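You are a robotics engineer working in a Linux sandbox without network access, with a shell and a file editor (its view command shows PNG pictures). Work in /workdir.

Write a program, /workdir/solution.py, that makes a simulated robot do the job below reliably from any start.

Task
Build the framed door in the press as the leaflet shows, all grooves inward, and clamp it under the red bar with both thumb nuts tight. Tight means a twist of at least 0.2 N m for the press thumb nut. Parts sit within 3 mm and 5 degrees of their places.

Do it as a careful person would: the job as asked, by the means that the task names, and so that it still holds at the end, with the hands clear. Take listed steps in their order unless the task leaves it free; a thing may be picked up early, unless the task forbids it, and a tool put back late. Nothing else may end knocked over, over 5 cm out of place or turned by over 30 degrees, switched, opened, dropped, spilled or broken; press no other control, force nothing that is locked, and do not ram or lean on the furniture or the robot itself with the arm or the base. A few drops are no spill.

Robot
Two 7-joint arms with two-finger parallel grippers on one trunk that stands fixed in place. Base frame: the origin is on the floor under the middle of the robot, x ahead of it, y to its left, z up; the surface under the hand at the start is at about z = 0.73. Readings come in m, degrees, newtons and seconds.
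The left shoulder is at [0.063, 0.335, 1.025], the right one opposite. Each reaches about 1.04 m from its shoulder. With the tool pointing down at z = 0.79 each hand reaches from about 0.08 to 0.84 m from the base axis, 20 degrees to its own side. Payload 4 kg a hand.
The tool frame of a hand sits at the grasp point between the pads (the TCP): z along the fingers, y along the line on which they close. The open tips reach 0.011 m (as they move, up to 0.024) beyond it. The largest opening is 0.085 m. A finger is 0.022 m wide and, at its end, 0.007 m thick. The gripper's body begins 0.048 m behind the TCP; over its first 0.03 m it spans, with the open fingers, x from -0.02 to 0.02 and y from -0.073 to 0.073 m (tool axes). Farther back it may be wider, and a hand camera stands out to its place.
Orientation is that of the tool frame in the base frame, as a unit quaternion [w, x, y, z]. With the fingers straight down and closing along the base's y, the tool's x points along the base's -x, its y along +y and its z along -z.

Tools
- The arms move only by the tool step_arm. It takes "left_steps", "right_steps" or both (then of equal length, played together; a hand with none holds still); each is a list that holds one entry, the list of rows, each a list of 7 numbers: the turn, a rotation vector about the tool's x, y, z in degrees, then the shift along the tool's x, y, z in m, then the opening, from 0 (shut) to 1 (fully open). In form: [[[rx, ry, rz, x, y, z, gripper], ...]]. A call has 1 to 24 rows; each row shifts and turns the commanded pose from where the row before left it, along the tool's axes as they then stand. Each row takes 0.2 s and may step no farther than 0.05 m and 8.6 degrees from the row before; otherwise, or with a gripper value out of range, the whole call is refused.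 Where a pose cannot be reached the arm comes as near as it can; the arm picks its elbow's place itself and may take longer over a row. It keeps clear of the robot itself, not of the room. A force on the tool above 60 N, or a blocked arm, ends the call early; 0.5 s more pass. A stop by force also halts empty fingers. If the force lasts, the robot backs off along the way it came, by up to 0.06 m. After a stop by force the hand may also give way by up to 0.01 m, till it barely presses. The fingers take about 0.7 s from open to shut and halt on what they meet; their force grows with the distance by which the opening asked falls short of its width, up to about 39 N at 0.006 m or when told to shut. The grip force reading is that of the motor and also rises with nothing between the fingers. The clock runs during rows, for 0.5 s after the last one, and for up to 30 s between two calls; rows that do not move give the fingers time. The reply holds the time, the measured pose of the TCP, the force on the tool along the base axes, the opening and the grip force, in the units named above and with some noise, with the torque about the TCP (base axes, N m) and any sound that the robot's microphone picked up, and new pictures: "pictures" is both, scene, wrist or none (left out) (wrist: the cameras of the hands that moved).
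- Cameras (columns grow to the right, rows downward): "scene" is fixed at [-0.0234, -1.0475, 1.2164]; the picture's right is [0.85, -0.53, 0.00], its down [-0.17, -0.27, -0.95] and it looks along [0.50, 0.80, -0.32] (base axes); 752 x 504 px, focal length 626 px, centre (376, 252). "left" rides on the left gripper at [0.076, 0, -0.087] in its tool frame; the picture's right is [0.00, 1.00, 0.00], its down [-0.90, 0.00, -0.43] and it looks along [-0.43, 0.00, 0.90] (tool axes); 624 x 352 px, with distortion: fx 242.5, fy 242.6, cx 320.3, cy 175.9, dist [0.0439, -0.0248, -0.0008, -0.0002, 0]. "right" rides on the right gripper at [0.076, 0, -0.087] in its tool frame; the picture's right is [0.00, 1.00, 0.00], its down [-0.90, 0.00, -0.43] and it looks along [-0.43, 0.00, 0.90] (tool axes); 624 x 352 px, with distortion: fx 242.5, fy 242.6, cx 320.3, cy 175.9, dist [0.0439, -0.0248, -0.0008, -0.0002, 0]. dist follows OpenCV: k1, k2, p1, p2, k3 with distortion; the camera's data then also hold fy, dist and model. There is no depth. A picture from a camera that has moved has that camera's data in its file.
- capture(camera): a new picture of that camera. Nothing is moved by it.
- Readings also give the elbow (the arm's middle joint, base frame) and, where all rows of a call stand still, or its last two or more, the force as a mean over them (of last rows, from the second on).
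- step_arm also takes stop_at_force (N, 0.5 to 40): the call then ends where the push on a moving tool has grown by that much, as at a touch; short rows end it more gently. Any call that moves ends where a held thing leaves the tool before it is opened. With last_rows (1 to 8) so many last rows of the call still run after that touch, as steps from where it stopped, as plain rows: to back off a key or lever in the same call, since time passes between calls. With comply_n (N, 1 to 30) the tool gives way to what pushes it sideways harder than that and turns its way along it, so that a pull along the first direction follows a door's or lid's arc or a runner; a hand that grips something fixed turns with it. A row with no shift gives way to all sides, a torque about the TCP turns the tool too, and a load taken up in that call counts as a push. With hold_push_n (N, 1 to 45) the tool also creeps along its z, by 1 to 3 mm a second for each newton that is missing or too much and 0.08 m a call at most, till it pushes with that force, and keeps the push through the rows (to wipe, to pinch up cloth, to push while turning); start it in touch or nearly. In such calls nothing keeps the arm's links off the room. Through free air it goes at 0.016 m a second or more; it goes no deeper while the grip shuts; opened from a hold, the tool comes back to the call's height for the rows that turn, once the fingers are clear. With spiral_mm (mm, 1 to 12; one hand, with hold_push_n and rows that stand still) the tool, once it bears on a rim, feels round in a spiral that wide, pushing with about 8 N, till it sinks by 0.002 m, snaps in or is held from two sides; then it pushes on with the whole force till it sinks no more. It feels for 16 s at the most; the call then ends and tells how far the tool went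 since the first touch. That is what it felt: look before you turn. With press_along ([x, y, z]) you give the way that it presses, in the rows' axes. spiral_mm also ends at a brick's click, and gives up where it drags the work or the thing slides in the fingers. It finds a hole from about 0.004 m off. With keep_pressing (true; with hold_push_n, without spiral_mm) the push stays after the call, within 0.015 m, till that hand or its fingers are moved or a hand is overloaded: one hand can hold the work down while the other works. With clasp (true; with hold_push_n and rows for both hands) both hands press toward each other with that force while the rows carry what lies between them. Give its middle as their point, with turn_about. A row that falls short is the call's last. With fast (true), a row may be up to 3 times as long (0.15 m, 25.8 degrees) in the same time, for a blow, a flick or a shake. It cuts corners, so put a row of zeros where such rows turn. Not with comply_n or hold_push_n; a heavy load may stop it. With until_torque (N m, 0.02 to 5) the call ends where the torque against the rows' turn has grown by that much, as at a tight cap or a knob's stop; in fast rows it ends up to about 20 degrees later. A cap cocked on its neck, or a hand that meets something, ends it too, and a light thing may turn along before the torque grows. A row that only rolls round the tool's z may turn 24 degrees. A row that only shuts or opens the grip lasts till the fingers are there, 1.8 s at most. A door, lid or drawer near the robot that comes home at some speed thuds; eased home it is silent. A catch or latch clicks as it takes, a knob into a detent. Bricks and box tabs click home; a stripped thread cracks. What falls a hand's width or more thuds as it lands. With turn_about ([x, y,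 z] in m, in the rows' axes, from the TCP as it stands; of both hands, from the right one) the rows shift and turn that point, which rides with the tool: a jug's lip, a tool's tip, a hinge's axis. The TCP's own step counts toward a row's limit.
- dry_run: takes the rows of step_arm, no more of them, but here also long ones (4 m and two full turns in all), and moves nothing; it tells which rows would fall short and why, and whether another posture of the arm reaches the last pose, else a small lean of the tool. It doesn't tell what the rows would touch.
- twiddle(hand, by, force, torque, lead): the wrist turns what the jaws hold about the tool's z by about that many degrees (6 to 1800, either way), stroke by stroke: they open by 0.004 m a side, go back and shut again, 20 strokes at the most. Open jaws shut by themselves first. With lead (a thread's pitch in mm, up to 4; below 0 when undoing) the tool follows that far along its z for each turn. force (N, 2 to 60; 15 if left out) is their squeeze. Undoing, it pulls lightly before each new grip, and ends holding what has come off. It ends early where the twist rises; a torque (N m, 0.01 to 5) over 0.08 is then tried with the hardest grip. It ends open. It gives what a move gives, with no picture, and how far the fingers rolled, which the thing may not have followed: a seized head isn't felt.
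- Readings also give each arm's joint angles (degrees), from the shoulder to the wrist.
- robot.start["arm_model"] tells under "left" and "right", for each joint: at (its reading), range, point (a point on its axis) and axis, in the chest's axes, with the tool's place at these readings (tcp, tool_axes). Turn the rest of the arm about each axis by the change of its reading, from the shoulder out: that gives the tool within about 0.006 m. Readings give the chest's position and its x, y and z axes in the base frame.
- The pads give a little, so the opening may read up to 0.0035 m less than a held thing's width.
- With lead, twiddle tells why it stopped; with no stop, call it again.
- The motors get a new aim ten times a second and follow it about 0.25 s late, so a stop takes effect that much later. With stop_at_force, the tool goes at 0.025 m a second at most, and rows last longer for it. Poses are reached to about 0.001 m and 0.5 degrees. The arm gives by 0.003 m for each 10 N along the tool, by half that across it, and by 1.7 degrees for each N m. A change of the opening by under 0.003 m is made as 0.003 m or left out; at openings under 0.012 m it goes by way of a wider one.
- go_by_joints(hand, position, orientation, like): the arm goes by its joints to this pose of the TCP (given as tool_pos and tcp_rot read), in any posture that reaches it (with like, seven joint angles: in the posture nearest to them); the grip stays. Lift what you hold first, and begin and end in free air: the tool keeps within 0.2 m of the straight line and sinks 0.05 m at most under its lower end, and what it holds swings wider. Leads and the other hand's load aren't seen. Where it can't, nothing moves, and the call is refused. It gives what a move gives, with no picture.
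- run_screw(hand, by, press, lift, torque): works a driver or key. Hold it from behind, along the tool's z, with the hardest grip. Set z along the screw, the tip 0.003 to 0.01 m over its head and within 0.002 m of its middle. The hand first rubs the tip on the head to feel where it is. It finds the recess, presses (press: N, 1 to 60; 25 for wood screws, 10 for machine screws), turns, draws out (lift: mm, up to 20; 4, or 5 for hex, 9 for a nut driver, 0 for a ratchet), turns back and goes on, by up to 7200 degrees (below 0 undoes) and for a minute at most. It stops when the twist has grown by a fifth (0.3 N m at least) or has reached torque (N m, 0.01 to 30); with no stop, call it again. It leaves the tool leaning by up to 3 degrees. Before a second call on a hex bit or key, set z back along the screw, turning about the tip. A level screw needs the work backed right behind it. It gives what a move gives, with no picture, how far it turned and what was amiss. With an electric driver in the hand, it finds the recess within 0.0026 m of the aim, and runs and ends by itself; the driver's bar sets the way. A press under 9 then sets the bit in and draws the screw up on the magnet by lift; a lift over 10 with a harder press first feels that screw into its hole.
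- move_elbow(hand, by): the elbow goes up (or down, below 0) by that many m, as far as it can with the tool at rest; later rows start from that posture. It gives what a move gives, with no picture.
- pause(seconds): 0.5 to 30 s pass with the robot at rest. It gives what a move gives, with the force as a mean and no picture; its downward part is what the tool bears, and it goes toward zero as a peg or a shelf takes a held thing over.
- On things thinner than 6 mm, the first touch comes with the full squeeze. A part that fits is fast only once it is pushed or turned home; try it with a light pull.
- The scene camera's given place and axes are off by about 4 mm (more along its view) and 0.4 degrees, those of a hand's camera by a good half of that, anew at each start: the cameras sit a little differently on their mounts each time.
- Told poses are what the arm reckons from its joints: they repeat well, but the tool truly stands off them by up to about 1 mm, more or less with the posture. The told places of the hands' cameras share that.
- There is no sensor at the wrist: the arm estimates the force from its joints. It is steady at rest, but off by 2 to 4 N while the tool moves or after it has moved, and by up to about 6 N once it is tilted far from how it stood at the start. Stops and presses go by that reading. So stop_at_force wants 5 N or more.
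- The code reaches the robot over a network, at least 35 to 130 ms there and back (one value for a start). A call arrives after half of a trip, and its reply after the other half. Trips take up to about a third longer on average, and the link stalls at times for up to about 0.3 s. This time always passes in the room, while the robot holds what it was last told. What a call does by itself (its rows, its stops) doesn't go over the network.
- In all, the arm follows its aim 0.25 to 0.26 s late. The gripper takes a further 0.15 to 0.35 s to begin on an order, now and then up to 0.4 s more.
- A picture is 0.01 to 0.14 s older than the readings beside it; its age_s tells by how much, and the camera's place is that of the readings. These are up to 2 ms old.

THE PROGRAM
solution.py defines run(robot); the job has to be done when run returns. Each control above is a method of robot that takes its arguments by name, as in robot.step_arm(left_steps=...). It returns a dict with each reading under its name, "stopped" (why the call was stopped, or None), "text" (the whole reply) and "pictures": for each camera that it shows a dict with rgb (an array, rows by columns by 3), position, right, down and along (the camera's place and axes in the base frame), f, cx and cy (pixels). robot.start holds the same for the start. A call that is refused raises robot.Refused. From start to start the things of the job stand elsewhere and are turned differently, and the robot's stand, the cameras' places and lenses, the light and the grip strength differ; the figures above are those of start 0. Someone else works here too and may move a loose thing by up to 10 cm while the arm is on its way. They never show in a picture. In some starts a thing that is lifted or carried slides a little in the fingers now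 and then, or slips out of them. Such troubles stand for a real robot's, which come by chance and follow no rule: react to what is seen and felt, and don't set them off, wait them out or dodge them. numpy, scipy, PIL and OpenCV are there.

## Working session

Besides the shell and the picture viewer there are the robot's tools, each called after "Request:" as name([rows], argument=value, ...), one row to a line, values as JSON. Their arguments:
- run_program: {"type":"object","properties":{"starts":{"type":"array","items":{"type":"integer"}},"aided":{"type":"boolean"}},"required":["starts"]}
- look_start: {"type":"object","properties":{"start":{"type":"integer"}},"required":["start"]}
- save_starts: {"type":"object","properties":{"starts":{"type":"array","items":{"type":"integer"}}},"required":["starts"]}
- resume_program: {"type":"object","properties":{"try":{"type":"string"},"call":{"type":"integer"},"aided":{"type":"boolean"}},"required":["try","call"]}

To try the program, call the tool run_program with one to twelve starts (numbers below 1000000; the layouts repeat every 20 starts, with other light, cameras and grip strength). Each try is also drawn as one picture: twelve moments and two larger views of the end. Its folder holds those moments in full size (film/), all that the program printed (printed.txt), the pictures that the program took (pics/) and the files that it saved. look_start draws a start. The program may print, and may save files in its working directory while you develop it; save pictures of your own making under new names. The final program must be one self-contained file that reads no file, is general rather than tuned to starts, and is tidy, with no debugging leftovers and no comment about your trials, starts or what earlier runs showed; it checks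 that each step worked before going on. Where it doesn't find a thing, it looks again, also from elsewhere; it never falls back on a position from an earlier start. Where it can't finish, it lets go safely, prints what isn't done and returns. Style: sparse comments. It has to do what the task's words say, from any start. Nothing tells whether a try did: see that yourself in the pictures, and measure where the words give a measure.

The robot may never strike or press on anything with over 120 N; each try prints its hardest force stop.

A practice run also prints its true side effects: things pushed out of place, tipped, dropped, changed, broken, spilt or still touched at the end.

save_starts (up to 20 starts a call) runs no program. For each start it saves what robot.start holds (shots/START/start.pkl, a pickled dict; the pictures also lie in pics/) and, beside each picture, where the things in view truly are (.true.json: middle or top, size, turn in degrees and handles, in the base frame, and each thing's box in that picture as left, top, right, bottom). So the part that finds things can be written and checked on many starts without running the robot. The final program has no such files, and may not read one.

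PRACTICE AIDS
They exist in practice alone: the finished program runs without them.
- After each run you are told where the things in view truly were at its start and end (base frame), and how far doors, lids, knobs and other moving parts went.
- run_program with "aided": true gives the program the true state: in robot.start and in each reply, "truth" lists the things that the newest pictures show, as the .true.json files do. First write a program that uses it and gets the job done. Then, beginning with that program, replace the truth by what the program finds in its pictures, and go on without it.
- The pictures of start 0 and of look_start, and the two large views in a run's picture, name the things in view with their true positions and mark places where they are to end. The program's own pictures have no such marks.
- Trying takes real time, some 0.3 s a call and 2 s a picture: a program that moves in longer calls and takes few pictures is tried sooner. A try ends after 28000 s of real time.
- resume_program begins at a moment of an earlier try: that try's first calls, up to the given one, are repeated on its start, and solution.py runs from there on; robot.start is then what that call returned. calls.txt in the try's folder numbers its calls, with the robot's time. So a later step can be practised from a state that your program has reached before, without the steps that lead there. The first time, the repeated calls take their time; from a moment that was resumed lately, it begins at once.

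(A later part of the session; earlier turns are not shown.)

```bash
cd /workdir && cat src/e_space.py src/f_arm.py
```

```text
# ---------------------------------------------------------------- free space
# A stance is the tool's (x, y, z, azimuth, lean), as downward takes them.

WRIST, UPPER_ARM, FOREARM = 0.3095, 0.4208, 0.3143
SEEN_ROOM, MARGIN = 0.025, 0.021
STANCE_SCALE = np.array([1, 1, 1, 0.004, 0.005])


def pose_of(stance):
    return downward(stance[:3], stance[3], stance[4])


def stance_of(pose, near=0.0):
    azimuth = near + wrap(np.degrees(np.arctan2(pose[0, 1], -pose[1, 1])) - near)
    outward = turn(EZ, azimuth)[:3, 0]
    return np.r_[pose[:3, 3], azimuth, np.degrees(np.arctan2(-pose[:3, 2] @ outward, -pose[2, 2]))]


def raised(stance, by):
    return stance + np.array([0, 0, by, 0, 0])


def span(a, b):
    return np.linalg.norm((b - a) * STANCE_SCALE, axis=-1)


def between(a, b):
    return np.linspace(a, b, int(span(a, b) / 0.012) + 2)[1:]


def hand_boxes(gap):
    """Corners (lo, hi) of boxes that hold the hand, in the tool frame."""
    g, tip = gap / 2, tip_reach(gap)
    boxes = [((-0.02, -0.045, -0.1), (0.02, 0.045, -0.044)), ((-0.056, -0.018, -0.122), (-0.028, 0.018, -0.079)),
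             ((0.058, -0.017, -0.118), (0.1, 0.017, -0.08)), ((0.03, -0.012, -0.127), (0.08, 0.012, -0.1)),
             ((0.03, -0.048, -0.164), (0.081, 0.048, -0.133))]
    for x, y0, y1, z0, z1 in ((0.011, g, g + 0.008, tip - 0.04, tip), (0.011, g, g + 0.014, tip - 0.04, tip - 0.006),
                              (0.015, g, g + 0.035, -0.045, tip - 0.04), (0.02, g, max(0.068, g + 0.035), -0.096, -0.034)):
        boxes += [((-x, y0, z0), (x, y1, z1)), ((-x, -y1, z0), (x, -y0, z1))]
    return np.array(boxes)


def box_distance(points, boxes):
    """Distance from each point (3 by n) to the nearest of the boxes; below 0 where it is inside."""
    x, y, z = (np.maximum(boxes[:, :1, i] - points[i], points[i] - boxes[:, 1:, i]) for i in range(3))
    outside = np.sqrt(np.maximum(x, 0) ** 2 + np.maximum(y, 0) ** 2 + np.maximum(z, 0) ** 2)
    return (outside + np.minimum(np.maximum(np.maximum(x, y), z), 0)).min(0)


def rod_distance(points, a, b, radius):
    points, way = points - a[:, None], b - a
    off = points - way[:, None] * np.clip(way @ points / (way @ way), 0, 1)
    return np.sqrt(off[0] ** 2 + off[1] ** 2 + off[2] ** 2) - radius


def corners(boxes):
    return np.vstack([list(itertools.product(*box.T)) for box in boxes])


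def skin(boxes, spacing):
    """Points over the faces of the boxes."""
    points = []
    for lo, hi in boxes:
        grid = np.stack(np.meshgrid(*(np.linspace(a, b, int((b - a) / spacing) + 2) for a, b in zip(lo, hi))), -1)
        grid = grid.reshape(-1, 3)
        points.append(grid[(np.isclose(grid, lo) | np.isclose(grid, hi)).any(1)])
    return np.vstack(points)


class Space:
    """Where one arm may go, with its fingers at gap and a load (boxes in the tool frame) between them."""

    def __init__(self, arm, clouds, floor, wall, gap, load=()):
        self.arm, self.floor, self.wall = arm, floor, wall
        points = np.vstack([np.zeros((0, 3)), *clouds])
        order = np.argsort(points[:, 2])
        self.points = np.ascontiguousarray(points[order].T, np.float32)
        self.owners = np.r_[np.repeat(np.arange(len(clouds)), [len(c) for c in clouds])[order], len(clouds), len(clouds) + 1]
        self.boxes = np.array([*hand_boxes(gap), *load], np.float32)
        self.corners = corners(self.boxes)
        self.lo, self.hi = self.corners.min(0) - SEEN_ROOM, self.corners.max(0) + SEEN_ROOM

    def distances(self, pose):
        """How far the hand and forearm are from each point, then from the bench and the wall, up to SEEN_ROOM."""
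        outer, back = place(pose, self.corners), inv(pose).astype(np.float32)
        wrist = pose[:3, 3] - WRIST * pose[:3, 2]
        elbow = wrist - FOREARM * self.arm.forearm(wrist)
        lowest = outer[:, 2].min()
        low, high = np.searchsorted(self.points[2], np.float32([lowest - SEEN_ROOM, min(wrist[2], elbow[2]) - 0.075]))
        room = np.full(self.points.shape[1] + 2, SEEN_ROOM, np.float32)
        room[high:-2] = rod_distance(self.points[:, high:], wrist, elbow, 0.05)
        room[-2:] = lowest - self.floor, self.wall - max(outer[:, 0].max(), wrist[0] + 0.05)
        x, y, z = local = back[:3, :3] @ self.points[:, low:] + back[:3, 3:]
        near = np.flatnonzero((x > self.lo[0]) & (x < self.hi[0]) & (y > self.lo[1]) & (y < self.hi[1]) & (z < self.hi[2]))
        local = local[:, near]
        hand = np.minimum(box_distance(local, self.boxes), rod_distance(local, -0.125 * EZ, -WRIST * EZ, 0.04))
        room[low + near] = np.minimum(room[low + near], hand)
        return np.minimum(room, SEEN_ROOM)

    def clearance(self, pose):
        return float(self.distances(pose).min())

    def nearness(self, stance):
        """For each point, how near the hand is to the thing that it belongs to."""
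        room = np.full(self.owners[-1] + 1, SEEN_ROOM, np.float32)
        np.minimum.at(room, self.owners, self.distances(pose_of(stance)))
        return room[self.owners]

    def route(self, start, goal, cruise=0.0):
        """Stances from start to goal, if possible at height cruise, or None. Only what is near at an end may be near."""
        ends = [(end, self.nearness(end) - 0.002, min(self.arm.ease(end), 0) - 1e-6) for end in (start, goal)]

        def free(stance):
            need, slack = MARGIN, 0
            for end, room, ease in ends:
                away = span(stance, end)
                need = np.minimum(need, room + 0.2 * max(away - 0.03, 0))
                slack = min(slack, ease + 0.5 * max(away - 0.05, 0))
            return self.arm.ease(stance) >= slack and (self.distances(pose_of(stance)) >= need).all()

        def joined(a, b):
            stances = between(a, b)
            return all(free(s) for s in (*stances[4::6], *stances))

        def climb(rises):
            return sum(by + 3 * max(cruise - end[2] - by, 0) for end, by in zip((start, goal), rises))

        rng, cruise = np.random.default_rng(1), cruise * (np.linalg.norm((goal - start)[:2]) > 0.05)
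        for a, b in sorted(itertools.product((0, 0.04, 0.09, 0.15, 0.22), repeat=2), key=climb):
            chain = [start] + [raised(end, by) for end, by in ((start, a), (goal, b)) if by] + [goal]
            if all(map(joined, chain, chain[1:])):
                return chain[1:]
        chain = explore(start, goal, free, rng)
        for _ in range(150 if chain else 0):
            i, j = sorted(rng.choice(len(chain) - 1, 2))
            a, b = (chain[k] + rng.uniform() * (chain[k + 1] - chain[k]) for k in (i, j))
            shorter = chain[:i + 1] + [a, b] + chain[j + 1:]
            if effort(shorter) < effort(chain) and joined(a, b):
                chain = shorter
        return chain and chain[1:]


def effort(chain):
    return sum(span(a, b) + 0.01 for a, b in zip(chain, chain[1:]))


def explore(start, goal, free, rng):
    """Grows a tree of free stances from each end till they meet; returns the chain through both, or None."""
    trees = [[[start]], [[goal]]]

    def grow(tree, target, steps):
        branch = tree[np.argmin(span(np.array([b[-1] for b in tree]), target))]
        passed = list(itertools.takewhile(free, between(branch[-1], target)[:steps]))
        tree += [branch + [stance] for stance in passed[::-5][::-1]]
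        return bool(passed)

    for i in range(1500):
        here, there = trees[i % 2], trees[1 - i % 2]
        target = here[rng.integers(len(here))][-1] + rng.normal(size=5) * (0.12, 0.12, 0.1, 35, 15) + (0, 0, 0.04, 0, 0)
        target[4] = np.clip(target[4], -55, 55)
        if grow(here, target, 10) and grow(there, here[-1][-1], None) and span(here[-1][-1], there[-1][-1]) < 1e-9:
            return trees[0][-1] + trees[1][-1][-2::-1]
    return None


# ---------------------------------------------------------------- an arm

FULL_GAP = 0.085


def nearest_on(poses, pose):
    """The point of a string of poses that lies nearest to pose."""
    way = [blend(a, b, s) for a, b in zip(poses, poses[1:]) for s in np.linspace(0, 1, 21)]
    return min(way, key=lambda p: np.linalg.norm(untwist(inv(p) @ pose) * (1, 1, 1, 0.001, 0.001, 0.001)))


class Arm:
    """Moves one hand to absolute poses and keeps its latest readings."""

    def __init__(self, robot, name):
        self.robot, self.name = robot, name
        self.side = 1 if name == "left" else -1
        self.shoulder = np.add(robot.start["chest position"], robot.start["arm_model"][name]["point"][1])
        self.offset, self.camera_error = np.zeros(3), np.eye(4)
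        self.opening, self.cast = FULL_GAP, (0.0, 0.0)
        self.load, self.shunned = None, []
        self.read(robot.start)
        self.aim = self.tool

    def read(self, reply):
        w, x, y, z = reply[self.name + "_tcp_rot"]
        self.tool = frame(Rotation.from_quat([x, y, z, w]).as_matrix(), reply[self.name + "_tool_pos"] + self.offset)
        self.gap, self.force = reply[self.name + "_finger_gap"], np.array(reply[self.name + "_wrist_force"])
        self.joints, self.elbow = reply[self.name + "_joint angles"], np.array(reply[self.name + "_elbow"])
        self.reply = reply
        self.stopped = reply.get("stopped") or reply.get(self.name + " hand out of reach, approached as far as the arm can")
        picture = reply.get("pictures", {}).get(self.name)
        self.view = None
        if picture is not None:
            self.view = View(self.name, picture, self.gap)
            self.tool = frame(self.view.told[:3, :3] @ MOUNT[:3, :3].T, self.tool[:3, 3])
            self.view.tool, self.view.cast = self.tool, self.cast
            self.view.pose = self.tool @ MOUNT @ self.camera_error
        self.stance = stance_of(self.tool, self.unwound_azimuth(stance_of(self.tool)) - self.side * self.joints[6])

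    def call(self, control, **arguments):
        try:
            self.read(getattr(self.robot, control)(**arguments))
        except self.robot.Refused as refusal:
            raise Trouble("the robot refused: %s" % refusal) from None

    def unwound_azimuth(self, stance):
        """The azimuth at which the last joint stands at the middle of its travel."""
        wrist = pose_of(stance)[:3] @ (0, 0, -WRIST, 1)
        return np.degrees(np.arctan2(*(wrist - self.shoulder)[1::-1])) + 180 + self.side * 165

    def unwound(self, stance):
        """The same stance with the azimuth that lies within the last joint's travel."""
        middle = self.unwound_azimuth(stance)
        return np.r_[stance[:3], middle + wrap(stance[3] - middle), stance[4]]

    def forearm(self, wrist):
        """The way from the raised elbow to the wrist."""
        length = np.linalg.norm(wrist - self.shoulder)
        along = (wrist - self.shoulder) / length
        sag = np.arccos(np.clip((length ** 2 + FOREARM ** 2 - UPPER_ARM ** 2) / (2 * length * FOREARM), -1, 1))
        return along * np.cos(sag) - unit(EZ - along * along[2]) * np.sin(sag)

    def ease(self, stance):
        """How far (about in m) a stance is from the arm's limits; below 0 it is out of reach."""
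        pose = pose_of(stance)
        wrist = pose[:3, 3] - WRIST * pose[:3, 2]
        reach = wrist - self.shoulder
        length = np.linalg.norm(reach)
        bend = np.degrees(np.arccos(np.clip(self.forearm(wrist) @ pose[:3, 2], -1, 1)))
        wound = stance[3] - np.degrees(np.arctan2(reach[1], reach[0])) - 180 - self.side * 165
        return min(length - 0.27, 0.724 - length, (112 - bend) * 0.004, (181 - abs(wound)) * 0.002, reach[0] - 0.1)

    def over(self, stance, rise):
        """The stance raised by rise, and by a little more if the arm reaches that."""
        higher = raised(stance, rise + 0.013)
        return higher if self.ease(higher) > 0 else raised(stance, rise)

    def body(self):
        """The hand and forearm as solids."""
        hand, forearm = Shape(), Shape()
        hand.boxes = [*hand_boxes(self.gap), np.array([(-0.042, -0.042, -WRIST - 0.05), (0.042, 0.042, -0.1)])]
        wrist = place(self.tool, -WRIST * EZ)
        along = unit(self.elbow - wrist)
        across = unit(np.cross(along, EY))
        forearm.solid((-0.045, -0.045, 0), (0.045, 0.045, FOREARM + 0.05))
        return [(hand, self.tool), (forearm, frame(np.c_[across, np.cross(along, across), along], wrist))]

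    def steps(self, poses):
        rows, last = [], self.aim
        for pose in poses:
            d = untwist(inv(last) @ pose)
            rows.append([*map(float, d[3:]), *map(float, d[:3]), min(self.opening / FULL_GAP, 1.0)])
            last = pose
        return {self.name + "_steps": [rows]}

    def play(self, poses, look=False, touching=False, **options):
        """One row for each pose. Returns why it stopped or fell short, or None."""
        poses = list(poses) + [poses[-1]] * (2 if look else 0)
        while poses:
            part, poses = poses[:24], poses[24:]
            travel = np.linalg.norm(untwist(inv(self.aim) @ part[-1]) * (1, 1, 1, 0.004, 0.004, 0.004))
            self.call("step_arm", **self.steps(part), **options, pictures="wrist" if look and not poses else "none")
            miss = untwist(inv(part[-1]) @ self.tool)
            if not self.stopped:
                self.aim = part[-1]
                if not touching and np.linalg.norm(miss[:3]) < 0.004 and np.linalg.norm(miss[3:]) < 1.5:
                    self.aim = blend(self.aim, self.tool, float(np.clip(0.15 + 3 * travel, 0, 0.6)))
            elif "row's line" in self.stopped:
                self.aim = nearest_on([self.aim, *part], self.tool)
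            else:
                self.aim = self.tool
            if self.load and self.gap < self.load.width - 0.003:
                name, self.load = self.load.thing.name, None
                raise Trouble("the %s slipped out of the fingers" % name)
            if self.stopped:
                return self.stopped
        return None

    def line(self, goal, step=0.02, **options):
        """Straight to a pose nearby."""
        d = untwist(inv(self.aim) @ goal)
        count = int(max(np.linalg.norm(d[:3]) / step, np.linalg.norm(d[3:]) / min(6.0, step * 600)) - 1e-6) + 1
        return self.play([blend(self.aim, goal, (i + 1) / count) for i in range(count)], **options)

    def path(self, stances, step=0.036, degrees=7.5, pauses=1):
        poses, last = [], stance_of(self.aim, self.stance[3])
        for stance in stances:
            count = int(max(np.linalg.norm((stance - last)[:3]) / step, np.linalg.norm((stance - last)[3:]) / degrees)) + 1
            poses += [pose_of(last)] * pauses * bool(poses) + [pose_of(s) for s in np.linspace(last, stance, count + 1)[1:]]
            last = stance
        return poses

    def falls_short(self, stances):
        """The robot's own word on a string of stances: why it would fall short, or None."""
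        try:
            return self.robot.dry_run(**self.steps(self.path(stances, 0.2, 35, 0)[:24])).get(self.name + " hand would fall short")
        except self.robot.Refused:
            return None

    def push(self, home, limit, beyond=0.0015):
        """Presses straight down, keeping side forces off, till the tool rests at height home or bears limit (N)."""
        start, rest, base = self.tool[:3, 3], self.force * (1, 1, 0), self.aim
        inward = unit((self.shoulder - start) * (1, 1, 0))
        sunk, last = np.zeros(3), np.inf
        for _ in range(30):
            force, z = self.force - rest, self.tool[2, 3]
            if force[2] > limit - 2 or z < home - beyond or (z < home + 0.001 and last - z < 0.0005 and force[2] > 12):
                break
            down, last = np.clip((limit - force[2]) / 2500, 0.002, 0.006), z
            sunk += (0.6 * (start - self.tool[:3, 3]) + force / 4000) * (1, 1, 0) + down * (0.25 * inward - EZ)
            stopped = self.play([blend(self.aim, moved(base, sunk), 0.5), moved(base, sunk)], touching=True)
            trace(self, start, sunk, home)
            if stopped:
                break
        self.line(moved(base, EZ * (self.tool[2, 3] - base[2, 3])), 0.008, touching=True)

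    def wound(self, degrees):
        """Whether the upper arm is rolled by more than so much from the posture with the elbow up."""
        return abs(self.joints[2]) > degrees

    def unwind(self, stance):
        """Goes by the joints to a stance high over the bench, in the usual posture."""
        pose = pose_of(stance)
        x, y, z, w = Rotation.from_matrix(pose[:3, :3]).as_quat()
        self.call("go_by_joints", hand=self.name, position=(pose[:3, 3] - self.offset).tolist(), orientation=[w, x, y, z],
                  like=[-28, 12, 0, 76, 0, 92, 127])
        self.aim = self.tool

    def set_gap(self, opening, **options):
        self.opening = opening
        return self.play([self.aim], **options)

    def look(self):
        self.play([self.aim], look=True, touching=True)
        return self.view

    def twiddle(self, degrees, torque, pitch):
        """Turns what stands between the fingers. Returns how far they rolled and whether it became tight."""
        self.load = None
        self.call("twiddle", hand=self.name, by=degrees, force=30, torque=torque, lead=pitch * 1000 * np.sign(degrees))
        self.aim = self.tool
        self.opening = self.gap
        return self.reply.get("fingers rolled", 0), "torque asked for" in (self.stopped or "")
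```

```bash
cd /workdir && cat src/g_bench.py src/h_plan.py src/i_steps.py
```

```text
# ---------------------------------------------------------------- the bench

WALL_BEHIND = 0.222
# Name: shape, how it rests on the bench, how many, turns to try, share of its edges that must show.
KIT = {
    "leaflet": (LEAFLET, shift(), 1, np.arange(-115, -65, 1.5), 0.5),
    "holder": (HOLDER, shift(z=HOLDER_H / 2), 1, np.arange(0, 360, 3), 0.72),
    "bar": (BAR, shift(z=BAR_H / 2), 1, np.arange(0, 180, 1), 0.72),
    "lower stile": (LOWER_STILE, shift(z=STILE_H / 2), 1, np.arange(0, 180, 1.5), 0.77),
    "upper stile": (UPPER_STILE, shift(z=STILE_H / 2), 1, np.arange(0, 180, 1.5), 0.72),
    "panel": (PANEL, shift(z=SLOT_FLOOR + PANEL_H / 2), 1, np.arange(0, 180, 1.5), 0.6),
    "rail": (RAIL, shift(z=RAIL_H / 2), 2, np.arange(0, 360, 7.5), 0.68),
    "tenon": (TENON, shift(z=SLOT_FLOOR + TENON_H / 2), 4, np.arange(0, 180, 15), 0.6),
    "nut": (NUT, shift(z=NUT_H / 2), 2, [0], 0.62),
}


class Thing:
    def __init__(self, name, shape, pose):
        self.name, self.shape, self.pose = name, shape, pose
        self.fixed = name in ("press", "stand")
        boxes = list(shape.boxes) if shape in (PRESS, LEAFLET) else [(shape.lo, shape.hi)]
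        boxes += [(a[0] - (r, r, 0.01), a[-1] + (r, r, 0.004 + 0.9 * r)) for a, r in shape.rods if shape is PRESS]
        self.skin = skin(boxes, 0.014 if shape is LEAFLET else 0.008)
        self.skins = [skin([box], 0.008) for box in boxes] if shape is PRESS else [self.skin]

    def overlaps(self, other):
        if {self.name, other.name} in ({"tenon", "holder"}, {"panel", "stand"}):
            return False
        return min(box_distance(place(inv(b.pose) @ a.pose, a.skin).T, np.array(b.shape.boxes)).min()
                   for a, b in ((self, other), (other, self))) < -0.0025


class Bench:
    """Both arms and all that is known about the things before them."""

    def __init__(self, robot):
        self.robot = robot
        self.arms = [Arm(robot, name) for name in HANDS]
        self.things, self.press = [], None
        self.z, self.calibrated = 0.73, False

    def other(self, arm):
        return self.arms[arm is self.arms[0]]

    def loose(self, name):
        return [t for t in self.things if t.name == name and not t.fixed]

    def solids(self, *without):
        return [(t.shape, t.pose) for t in self.things if t not in without]

    def space(self, arm, gap=None, load=None, grip=None, without=(), rises=(0,)):
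        """Free space for an arm; load is a thing held at grip. The other hand counts as raised by each of rises."""
        clouds = [place(t.pose, cloud) for t in self.things if t is not load and t not in without for cloud in t.skins]
        if len(rises):
            body = np.vstack([place(pose, skin([(lo - 0.012, hi + 0.012) for lo, hi in shape.boxes], 0.025))
                              for shape, pose in self.other(arm).body()])
            clouds.append(np.vstack([body + rise * EZ for rise in rises]))
        boxes = []
        if load is not None:
            size = load.shape.hi - load.shape.lo
            cuts = np.linspace(0, 1, int(size.max() / 0.03) + 2)
            axis = np.eye(3)[np.argmax(size)] * size
            for a, b in zip(cuts, cuts[1:]):
                piece = place(grip, corners([np.array([load.shape.lo + a * axis, load.shape.hi - (1 - b) * axis])]))
                boxes.append((piece.min(0), piece.max(0)))
        wall = self.press.pose[0, 3] + WALL_BEHIND if self.press else 0.75
        return Space(arm, clouds, self.z, wall, arm.opening if gap is None else gap, boxes)

    def way(self, arm, stance):
        """A way that is free and that the arm can follow, or None."""
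        hand, start = arm.load, stance_of(arm.aim, arm.stance[3])
        space = self.space(arm, hand.width, hand.thing, hand.grip) if hand else self.space(arm)
        for cruise in (0 if hand else self.z + 0.17, self.z + 0.35):
            way = space.route(start, stance, cruise)
            short = way and arm.falls_short(way)
            say('   way', arm.name, stance.round(2), short) if short or not way else 0
            if not short:
                return way
        return None

    def go(self, arm, stance, way=None, **options):
        """Takes a hand to a stance by a free way; the other hand makes room if it must."""
        way = way or self.way(arm, stance)
        if way is None and not self.other(arm).load and self.park(self.other(arm), True):
            way = self.way(arm, stance)
        if way is None:
            arm.shunned.append(stance)
            raise Trouble("no free way for the %s hand" % arm.name)
        if arm.play(arm.path(way), **options):
            raise Trouble("the %s hand was stopped: %s" % (arm.name, arm.stopped))

    def park(self, arm, alone=False):
        """Takes a hand out to its side, if alone then without moving the other one. Returns whether it moved."""
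        stance = np.array([0.4, arm.side * 0.52, self.z + 0.42, 180 + arm.side * 90, 0])
        if np.linalg.norm(arm.stance[:3] - stance[:3]) < 0.02:
            return False
        way = self.way(arm, stance)
        if way is None and not alone and self.park(self.other(arm), True):
            way = self.way(arm, stance)
        if way:
            self.go(arm, stance, way)
        elif alone:
            return False
        elif arm.stance[2] < stance[2] - 0.05:
            self.go(arm, np.r_[0.8 * arm.stance[:2] + 0.2 * stance[:2], stance[2], arm.stance[3], 0])
        if not way or arm.wound(35):
            before = arm.joints
            arm.unwind(stance)
            say('   unwind', arm.name, np.round(before), np.round(arm.joints), arm.stopped)
        return True

    def watch(self, arm, points, without=(), rises=(0,)):
        """Takes a hand to where its camera sees the points from the front."""
        middle, options = np.mean(points, 0), []
        solids = [*self.solids(*without), *self.other(arm).body()]
        arm.opening = FULL_GAP
        space = self.space(arm, rises=rises)
        for side, slope, distance, skew in itertools.product(range(-15, 76, 15), (58, 48, 38), (0.18, 0.23, 0.29, 0.36), (0, -25, 25)):
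            azimuth = 180 - arm.side * side
            eye = place(downward(middle, azimuth, slope), -distance * EZ)
            aim = downward((0, 0, 0), azimuth + skew, slope - 12)
            stance = arm.unwound(np.r_[eye - place(aim, MOUNT[:3, 3]), azimuth + skew, slope - 12])
            if arm.ease(stance) > 0.012 and space.clearance(pose_of(stance)) > 0.022:
                cost = distance * 6 + abs(side) / 70 + (58 - slope) / 50 + abs(skew) / 120
                options.append((cost + 3 * hidden(eye, points, solids).mean(), stance))
        for _, stance in sorted(options, key=lambda option: option[0])[:12]:
            way = self.way(arm, stance)
            if way:
                return self.go(arm, stance, way)

    def tour(self, arm, variant=0):
        """Pictures of this arm's half of the bench and of the press, from high up and from several sides."""
        x, y = self.press.pose[:2, 3]
        rng, views = np.random.default_rng(variant), []
        self.park(self.other(arm))
        arm.opening = FULL_GAP
        for dx, dy, dz, spin, lean in ((-0.14, 0.24, 0.35, 0, 0), (-0.02, 0.42, 0.37, 25, 0), (-0.08, 0.16, 0.35, 90, 0),
                                       (-0.02, 0.22, 0.35, 180, -25), (-0.05, 0.0, 0.32, 180, -35), (-0.06, 0.14, 0.33, 250, 10)):
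            stance = np.array([x + dx, y + arm.side * dy, self.z + dz, 180 + arm.side * spin, lean])
            if variant:
                stance += rng.uniform(-1, 1, 5) * (0.08, 0.1, 0, 0, 8)
            for _ in range(30):
                if arm.ease(stance) > 0.02:
                    break
                stance[:2] += 0.1 * ((0.42, arm.side * 0.25) - stance[:2])
            way = self.way(arm, stance)
            if way:
                self.go(arm, stance, way, look=True)
                views.append(arm.view)
        return views

    def find_press(self):
        for arm in self.arms:
            arm.cast = arm.view.cast = bench_hue(arm.view, self.z)
        views = [arm.view for arm in self.arms]
        for y in (-0.1, 0.15, -0.3, None):
            for pose in candidates(views, PRESS, shift(z=self.z + BASE_H), (0.35, -0.4), (0.8, 0.25),
                                   np.arange(70, 110, 1.5), 2, edge_z=self.z + BASE_H + GUIDE_H):
                pose, fit = refine(views, PRESS, pose, leeway=(0.004, 0.004, 0.001, 0.01, 0.01, 3))
                if fit.share > 0.4 and fit.matched.sum() > 300:
                    self.press = Thing("press", PRESS, pose)
                    self.things.append(self.press)
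                    return
            if y is not None:
                arm = self.arms[y < 0]
                self.park(self.other(arm))
                self.go(arm, np.array([0.45, y, self.z + 0.38, 180, 0]), look=True)
                views.append(arm.view)
        raise Trouble("the press is not to be seen")

    def calibrate(self, views):
        """Finds how each camera sits on its hand, and how far each hand stands off its reading."""
        def sights(x):
            pose = moved(self.press.pose @ turn(EZ, x[3]), x[:3])
            own = dict(zip(HANDS, np.split(x[4:], 2)))
            return [(v, moved(v.tool, own[v.name][6:]) @ MOUNT @ twist(own[v.name][:6]), PRESS, pose) for v in views]

        fit = adjust(sights, [0.004, 0.004, 0.001, 1] + ([0.003] * 3 + [0.3] * 3 + [0.0007] * 3) * 2, (5, 3, 2, 1.5, 1.5))
        if fit.share < 0.55:
            raise Trouble("the cameras don't agree on the press")
        for view, view.pose, _, pose in sights(fit.values):
            pass
        self.press.pose, self.z, self.calibrated = pose, pose[2, 3] - BASE_H, True
        for arm, own in zip(self.arms, np.split(fit.values[4:], 2)):
            arm.camera_error, arm.offset = twist(own[:6]), own[6:]
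            arm.tool, arm.aim = moved(arm.tool, arm.offset), moved(arm.aim, arm.offset)

    def recognise(self, name, pose, views, need):
        """The thing, if the views show one at about this pose and no other is there."""
        shape = KIT[name][0]
        leeway = (0.006, 0.006, 0.001, 0.01, 0.01, 4) if shape is LEAFLET else (0.004, 0.004, 0.0004, 0.01, 0.01, 4)
        pose, fit = refine(views, shape, pose, self.solids(), leeway)
        thing = Thing(name, shape, pose)
        thing.score = fit.share * tone_share(views, shape, pose, self.solids())
        good = fit.share > need and thing.score > 0.8 * need and fit.matched.sum() > 100
        return thing if good and not any(thing.overlaps(t) for t in self.things) else None

    def find_kit(self, views):
        """Finds all loose things anew; returns the names of those that are missing."""
        before, missing = self.things, []
        self.things = [t for t in before if t.fixed]
        x, y = self.press.pose[:2, 3]
        for name, (shape, rest, count, yaws, need) in KIT.items():
            count -= sum(t.name == name and t.fixed for t in before)
            poses = [t.pose for t in before if t.name == name and not t.fixed]
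            if count:
                depth, cell, edge_z = (0.12, 0.004, self.z) if shape is LEAFLET else (0.0, 0.002, None)
                poses += candidates(views, shape, shift(z=self.z) @ rest, (x - 0.26, y - 0.72),
                                    (x + WALL_BEHIND - depth, y + 0.72), yaws, count + 3, cell, edge_z)
            found = [t for t in (self.recognise(name, pose, views, need) for pose in poses) if t]
            for thing in sorted(found, key=lambda t: -t.score):
                if count and not any(thing.overlaps(t) for t in self.things):
                    self.things.append(thing)
                    count -= 1
            missing += [name] * count
        for panel in self.loose("panel"):
            self.things = [t for t in self.things if t.name != "stand"]
            self.things.append(Thing("stand", STAND, level(*panel.pose[:2, 3], self.z + STAND_H / 2, yaw_of(panel.pose))))
        return missing

    def survey(self):
        """Looks over the whole bench, again and from elsewhere while something is missing."""
        views = []
        for variant in range(3):
            arms = sorted(self.arms, key=lambda a: -abs(a.stance[1] - a.side * 0.52))
            fresh = [view for arm in arms for view in self.tour(arm, variant)]
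            if not self.calibrated:
                self.calibrate(fresh)
            views = views + fresh if variant > 1 else fresh
            missing = self.find_kit(views)
            surveyed(self, views, missing)
            if not missing:
                break

    def shifted(self, view):
        """A loose thing that the view doesn't show where it was last seen, or None."""
        for thing in self.things:
            spots, others = place(thing.pose, thing.shape.spots), [*self.solids(thing), *view.screens]
            shown = view.shows(view.project(spots)) & ~hidden(view.pose[:3, 3], spots, others)
            near = np.linalg.norm(thing.pose[:3, 3] - view.pose[:3, 3]) < 0.16 + 2 * np.linalg.norm(thing.shape.hi)
            if not thing.fixed and near and shown.mean() > 0.5 and tone_share([view], thing.shape, thing.pose, others) < 0.3:
                return thing
        return None


# ---------------------------------------------------------------- choosing a grip

# Name: how deep the pads may take it, how far from its middle, how far it must rise to come free.
HOLDS = {
    "lower stile": ((0.032,), (0, -0.02, 0.02), 0.04),
    "upper stile": ((0.032,), (0, -0.02, 0.02), 0.04),
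    "tenon": ((0.015, 0.0115), (0,), 0.035),
    "rail": ((0.03, 0.02), (0, -0.008, 0.008), 0.03),
    "panel": ((0.028,), (0,), 0.04),
    "bar": ((0.018, 0.013, 0.009), (0, -0.02, 0.02), 0.03),
    "nut": ((0.013,), (0,), 0.03),
}
SPARE, RELEASE, WIDEST = 0.011, 0.008, 0.06
ANY_LEAN = range(-49, 50, 4)


def up_axis(pose):
    return int(np.argmax(np.abs(pose[2, :3])))


def width_in(shape, grip):
    return float((shape.hi - shape.lo)[np.argmax(np.abs(grip[1, :3]))])


def grips(thing, rest, across, leans):
    """Ways to hold a thing that rests so, with the fingers closing along its axis across: (cost, pose in the tool frame)."""
    size, up = thing.shape.hi - thing.shape.lo, up_axis(rest)
    along = 3 - up - across
    depths, offsets, _ = HOLDS[thing.name]
    if up != 2:
        depths, offsets = [min(size[up] - 0.0035, 0.03)], min(size[along] / 4, 0.02) * np.array([0, -1, 1])
    over = level(*rest[:3, 3], np.degrees(np.arctan2(rest[1, along], rest[0, along])))
    body = hand_boxes(0)[:5]
    for depth, offset, side, lean in itertools.product(depths, offsets, (0, 180), leans):
        slant = np.radians(lean)
        tip = over @ shift(offset, 0, size[up] / 2 - depth + 0.011 * abs(np.sin(slant))) @ turn(EZ, side)
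        grip = inv(tip @ downward((-0.35 * depth * np.tan(slant), 0, 0), 0, lean) @ shift(z=-tip_reach(size[across]))) @ rest
        if box_distance(place(grip, thing.skin[::3]).T, body).min() > 0.004:
            yield abs(lean - 3) / 50 + abs(offset) * 10 + (depths[0] - depth) * 40 + 0.3 * (across != 1), grip


class Station:
    """Rates the grips with which one arm could take or leave a part."""

    def __init__(self, bench, arm, thing, rise, spare):
        self.bench, self.arm, self.thing, self.rise, self.spare = bench, arm, thing, rise, spare
        self.known, self.spaces = {}, {}

    def cost(self, rating, tool, width):
        key = rating.__name__, tool.tobytes()
            self.known[key] = rating(self.arm.unwound(stance_of(tool)), width)

    def reach(self, stance, _):
        ease = min(self.arm.ease(stance), self.arm.ease(raised(stance, self.rise)))
        failures = sum(span(stance, other) < 0.1 for other in self.arm.shunned)
        return np.inf if ease < 0.001 or abs(stance[4]) > 55 else 0.7 * max(1 - ease / 0.03, 0) + 1.5 * failures

    def room(self, stance, width):
        room, wide = 1.0, width + self.spare
        for gap, height in ((wide, 0), (width, 0), (wide, self.rise / 2), (wide, self.rise)):
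            if gap not in self.spaces:
                self.spaces[gap] = self.bench.space(self.arm, gap, without=[self.thing], rises=())
            room = min(room, self.spaces[gap].clearance(pose_of(raised(stance, height))))
            if room < 0.003:
                return np.inf
        return max(1 - room / 0.012, 0)


class Move:
    """One arm takes a thing that stands at start, with grip, and leaves it at goal."""

    def __init__(self, cost, stations, thing, start, grip, goal):
        self.arm, self.thing, self.start, self.grip, self.goal = stations[0].arm, thing, start, grip, goal
        self.ends = list(zip(stations, (start @ inv(grip), goal @ inv(grip))))
        self.cost, self.checked, self.width = cost, False, width_in(thing.shape, grip)
        self.add("reach")

    def add(self, rating):
        for station, tool in self.ends:
            self.cost += station.cost(getattr(station, rating), tool, self.width) if self.cost < np.inf else 0

    def __lt__(self, other):
        return self.cost < other.cost


def likenesses(shape, pose):
    """The poses in which a part looks and fits the same."""
    turns = {RAIL: [0], NUT: range(0, 360, 20)}.get(shape, [0, 180])
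    return [pose @ turn(EZ, angle) for angle in turns]


def all_moves(stations, thing, start, goal, leans, axes=(1,)):
    """Ways to bring the thing from start to goal; stations holds each arm's pair for taking and leaving."""
    size = thing.shape.hi - thing.shape.lo
    starts = likenesses(thing.shape, start)[:9] if thing.shape is NUT and up_axis(start) == 2 else [start]
    lower = min(start, goal, key=lambda pose: size[up_axis(pose)])
    holds = [hold for across in axes if size[across] < WIDEST and across not in (up_axis(start), up_axis(goal))
             for hold in grips(thing, lower, across, leans)]
    return [Move(cost, pair, thing, origin, grip, end) for pair, (cost, grip), origin, end
            in itertools.product(stations, holds, starts, likenesses(thing.shape, goal))]


def best_first(moves, limit=np.inf):
    """Those of the moves that have room, cheapest first."""
    heapq.heapify(moves)
    while moves and moves[0].cost < limit:
        move = heapq.heappop(moves)
        if move.checked:
            yield move
        else:
            move.add("room")
            move.checked = True
            heapq.heappush(moves, move)


def direct_moves(bench, things, goal, entry, leans):
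    moves = []
    leaving = [Station(bench, arm, things[0], entry + 0.012, RELEASE) for arm in bench.arms]
    for thing in things:
        taking = [Station(bench, arm, thing, HOLDS[thing.name][2] + 0.015, SPARE) for arm in bench.arms]
        moves += all_moves(list(zip(taking, leaving)), thing, thing.pose, goal, leans)
    return best_first(moves)


def pressing_pose(bench, thing, point, rise):
    """The arm and tool pose that put the lowest edge of the shut finger tips on a point of the thing."""
    options = []
    for arm in bench.arms:
        station = Station(bench, arm, thing, rise, 0)
        for side, lean in itertools.product((0, 180), (a for a in ANY_LEAN if abs(a) > 6)):
            tool = downward(point, yaw_of(thing.pose) + side, lean) @ shift(-0.0105 * np.sign(lean), 0, -tip_reach(0))
            cost = abs(lean) / 50 + station.cost(station.reach, tool, 0) + station.cost(station.room, tool, 0)
            options.append((cost + 0.3 * (np.linalg.norm(arm.tool[:3, 3] - point) > 0.12), arm, tool))
    cost, arm, tool = min(options, key=lambda option: option[0])
    if cost == np.inf:
        raise Trouble("no hand can press on the %s" % thing.name)
    return arm, tool


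def free_spots(bench, thing):
    """Places on the bare bench with room all round, the handiest first."""
    x, y = bench.press.pose[:2, 3]
    points = np.vstack([place(t.pose, t.skin) for t in bench.things if t is not thing])
    radius = np.hypot(*thing.shape.hi[:2])
    spots = np.array(list(itertools.product(np.arange(x - 0.21 + radius, x + 0.15, 0.02), np.arange(y - 0.45, y + 0.55, 0.02))))
    room = cKDTree(points[:, :2]).query(spots)[0] - radius
    cost = np.where(room > 0.02, np.hypot(spots[:, 0] - 0.42, spots[:, 1]) - 5 * np.minimum(room, 0.05), np.inf)
    while cost.min() < np.inf:
        spot = spots[cost.argmin()]
        cost[np.linalg.norm(spots - spot, axis=1) < 0.07] = np.inf
        yield spot


def detours(bench, things, goal, entry, leans):
    """Moves to spots on the bench from which the goal can be reached, cheapest first."""
    found = []
    for thing in things:
        rise = HOLDS[thing.name][2] + 0.015
        first = [(Station(bench, arm, thing, rise, SPARE), Station(bench, arm, thing, rise, RELEASE)) for arm in bench.arms]
        second = [(taking, Station(bench, taking.arm, thing, entry + 0.012, RELEASE)) for taking, _ in first]
        yaws = [0] if thing.shape is NUT else range(0, 360 if thing.shape is RAIL else 180, 45)
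        for spot, yaw in itertools.product(itertools.islice(free_spots(bench, thing), 6), yaws):
            between, limit = level(*spot, bench.z - thing.shape.lo[2], yaw), min([m.cost for m in found], default=9) + 0.3
            for onward in itertools.islice(best_first(all_moves(second, thing, between, goal, leans[::2]), limit), 1):
                for move in itertools.islice(best_first(all_moves(first, thing, thing.pose, between, ANY_LEAN[::2], (0, 1)), limit), 1):
                    move.cost += onward.cost
                    found.append(move)
    return sorted(found)


# ---------------------------------------------------------------- the leaflet's steps

class Step:
    """A part and its home in the press's frame.

    It slides in by entry and counts as caught once it is in by bite. A tight fit is pushed with push (N).
    A guided part is lowered all the way by the hand, and may hang on an edge at the height ledge.
    """

    def __init__(self, label, name, u, z, entry, yaw=0, bite=0.0035, push=0, guided=False, ledge=0.0):
        self.label, self.name, self.home = label, name, level(u, 0, z, yaw)
        self.entry, self.bite, self.push, self.guided, self.ledge = entry, bite, push, guided, ledge
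        self.leans = [0] if name == "nut" else ANY_LEAN


DOOR_H, ENDS = 2 * STILE_H + RAIL_H, (("right", -1), ("left", 1))
STEPS = [
    Step("lower stile", "lower stile", 0, STILE_H / 2, GUIDE_H, bite=0.0015),
    *(Step(f"lower {end} tenon", "tenon", a * MORTISE_U, STILE_H, TENON_H / 2, push=17) for end, a in ENDS),
    *(Step(f"{end} rail", "rail", a * RAIL_U, STILE_H + RAIL_H / 2, TENON_H / 2, 90 + 90 * a, push=20) for end, a in ENDS),
    Step("panel", "panel", 0, STILE_H - PANEL_SUNK + PANEL_H / 2, RAIL_H + PANEL_SUNK, guided=True, ledge=PANEL_SUNK),
    *(Step(f"upper {end} tenon", "tenon", a * MORTISE_U, STILE_H + RAIL_H, TENON_H / 2, push=17) for end, a in ENDS),
    Step("upper stile", "upper stile", 0, DOOR_H - STILE_H / 2, TENON_H / 2, guided=True, ledge=PANEL_H - PANEL_SUNK - RAIL_H),
    Step("red bar", "bar", 0, DOOR_H + BAR_H / 2, STUD_H - DOOR_H, guided=True),
    *(Step(f"{end} nut", "nut", a * POST_U, DOOR_H + BAR_H + NUT_H / 2, STUD_H - DOOR_H - BAR_H) for end, a in ENDS),
]
```

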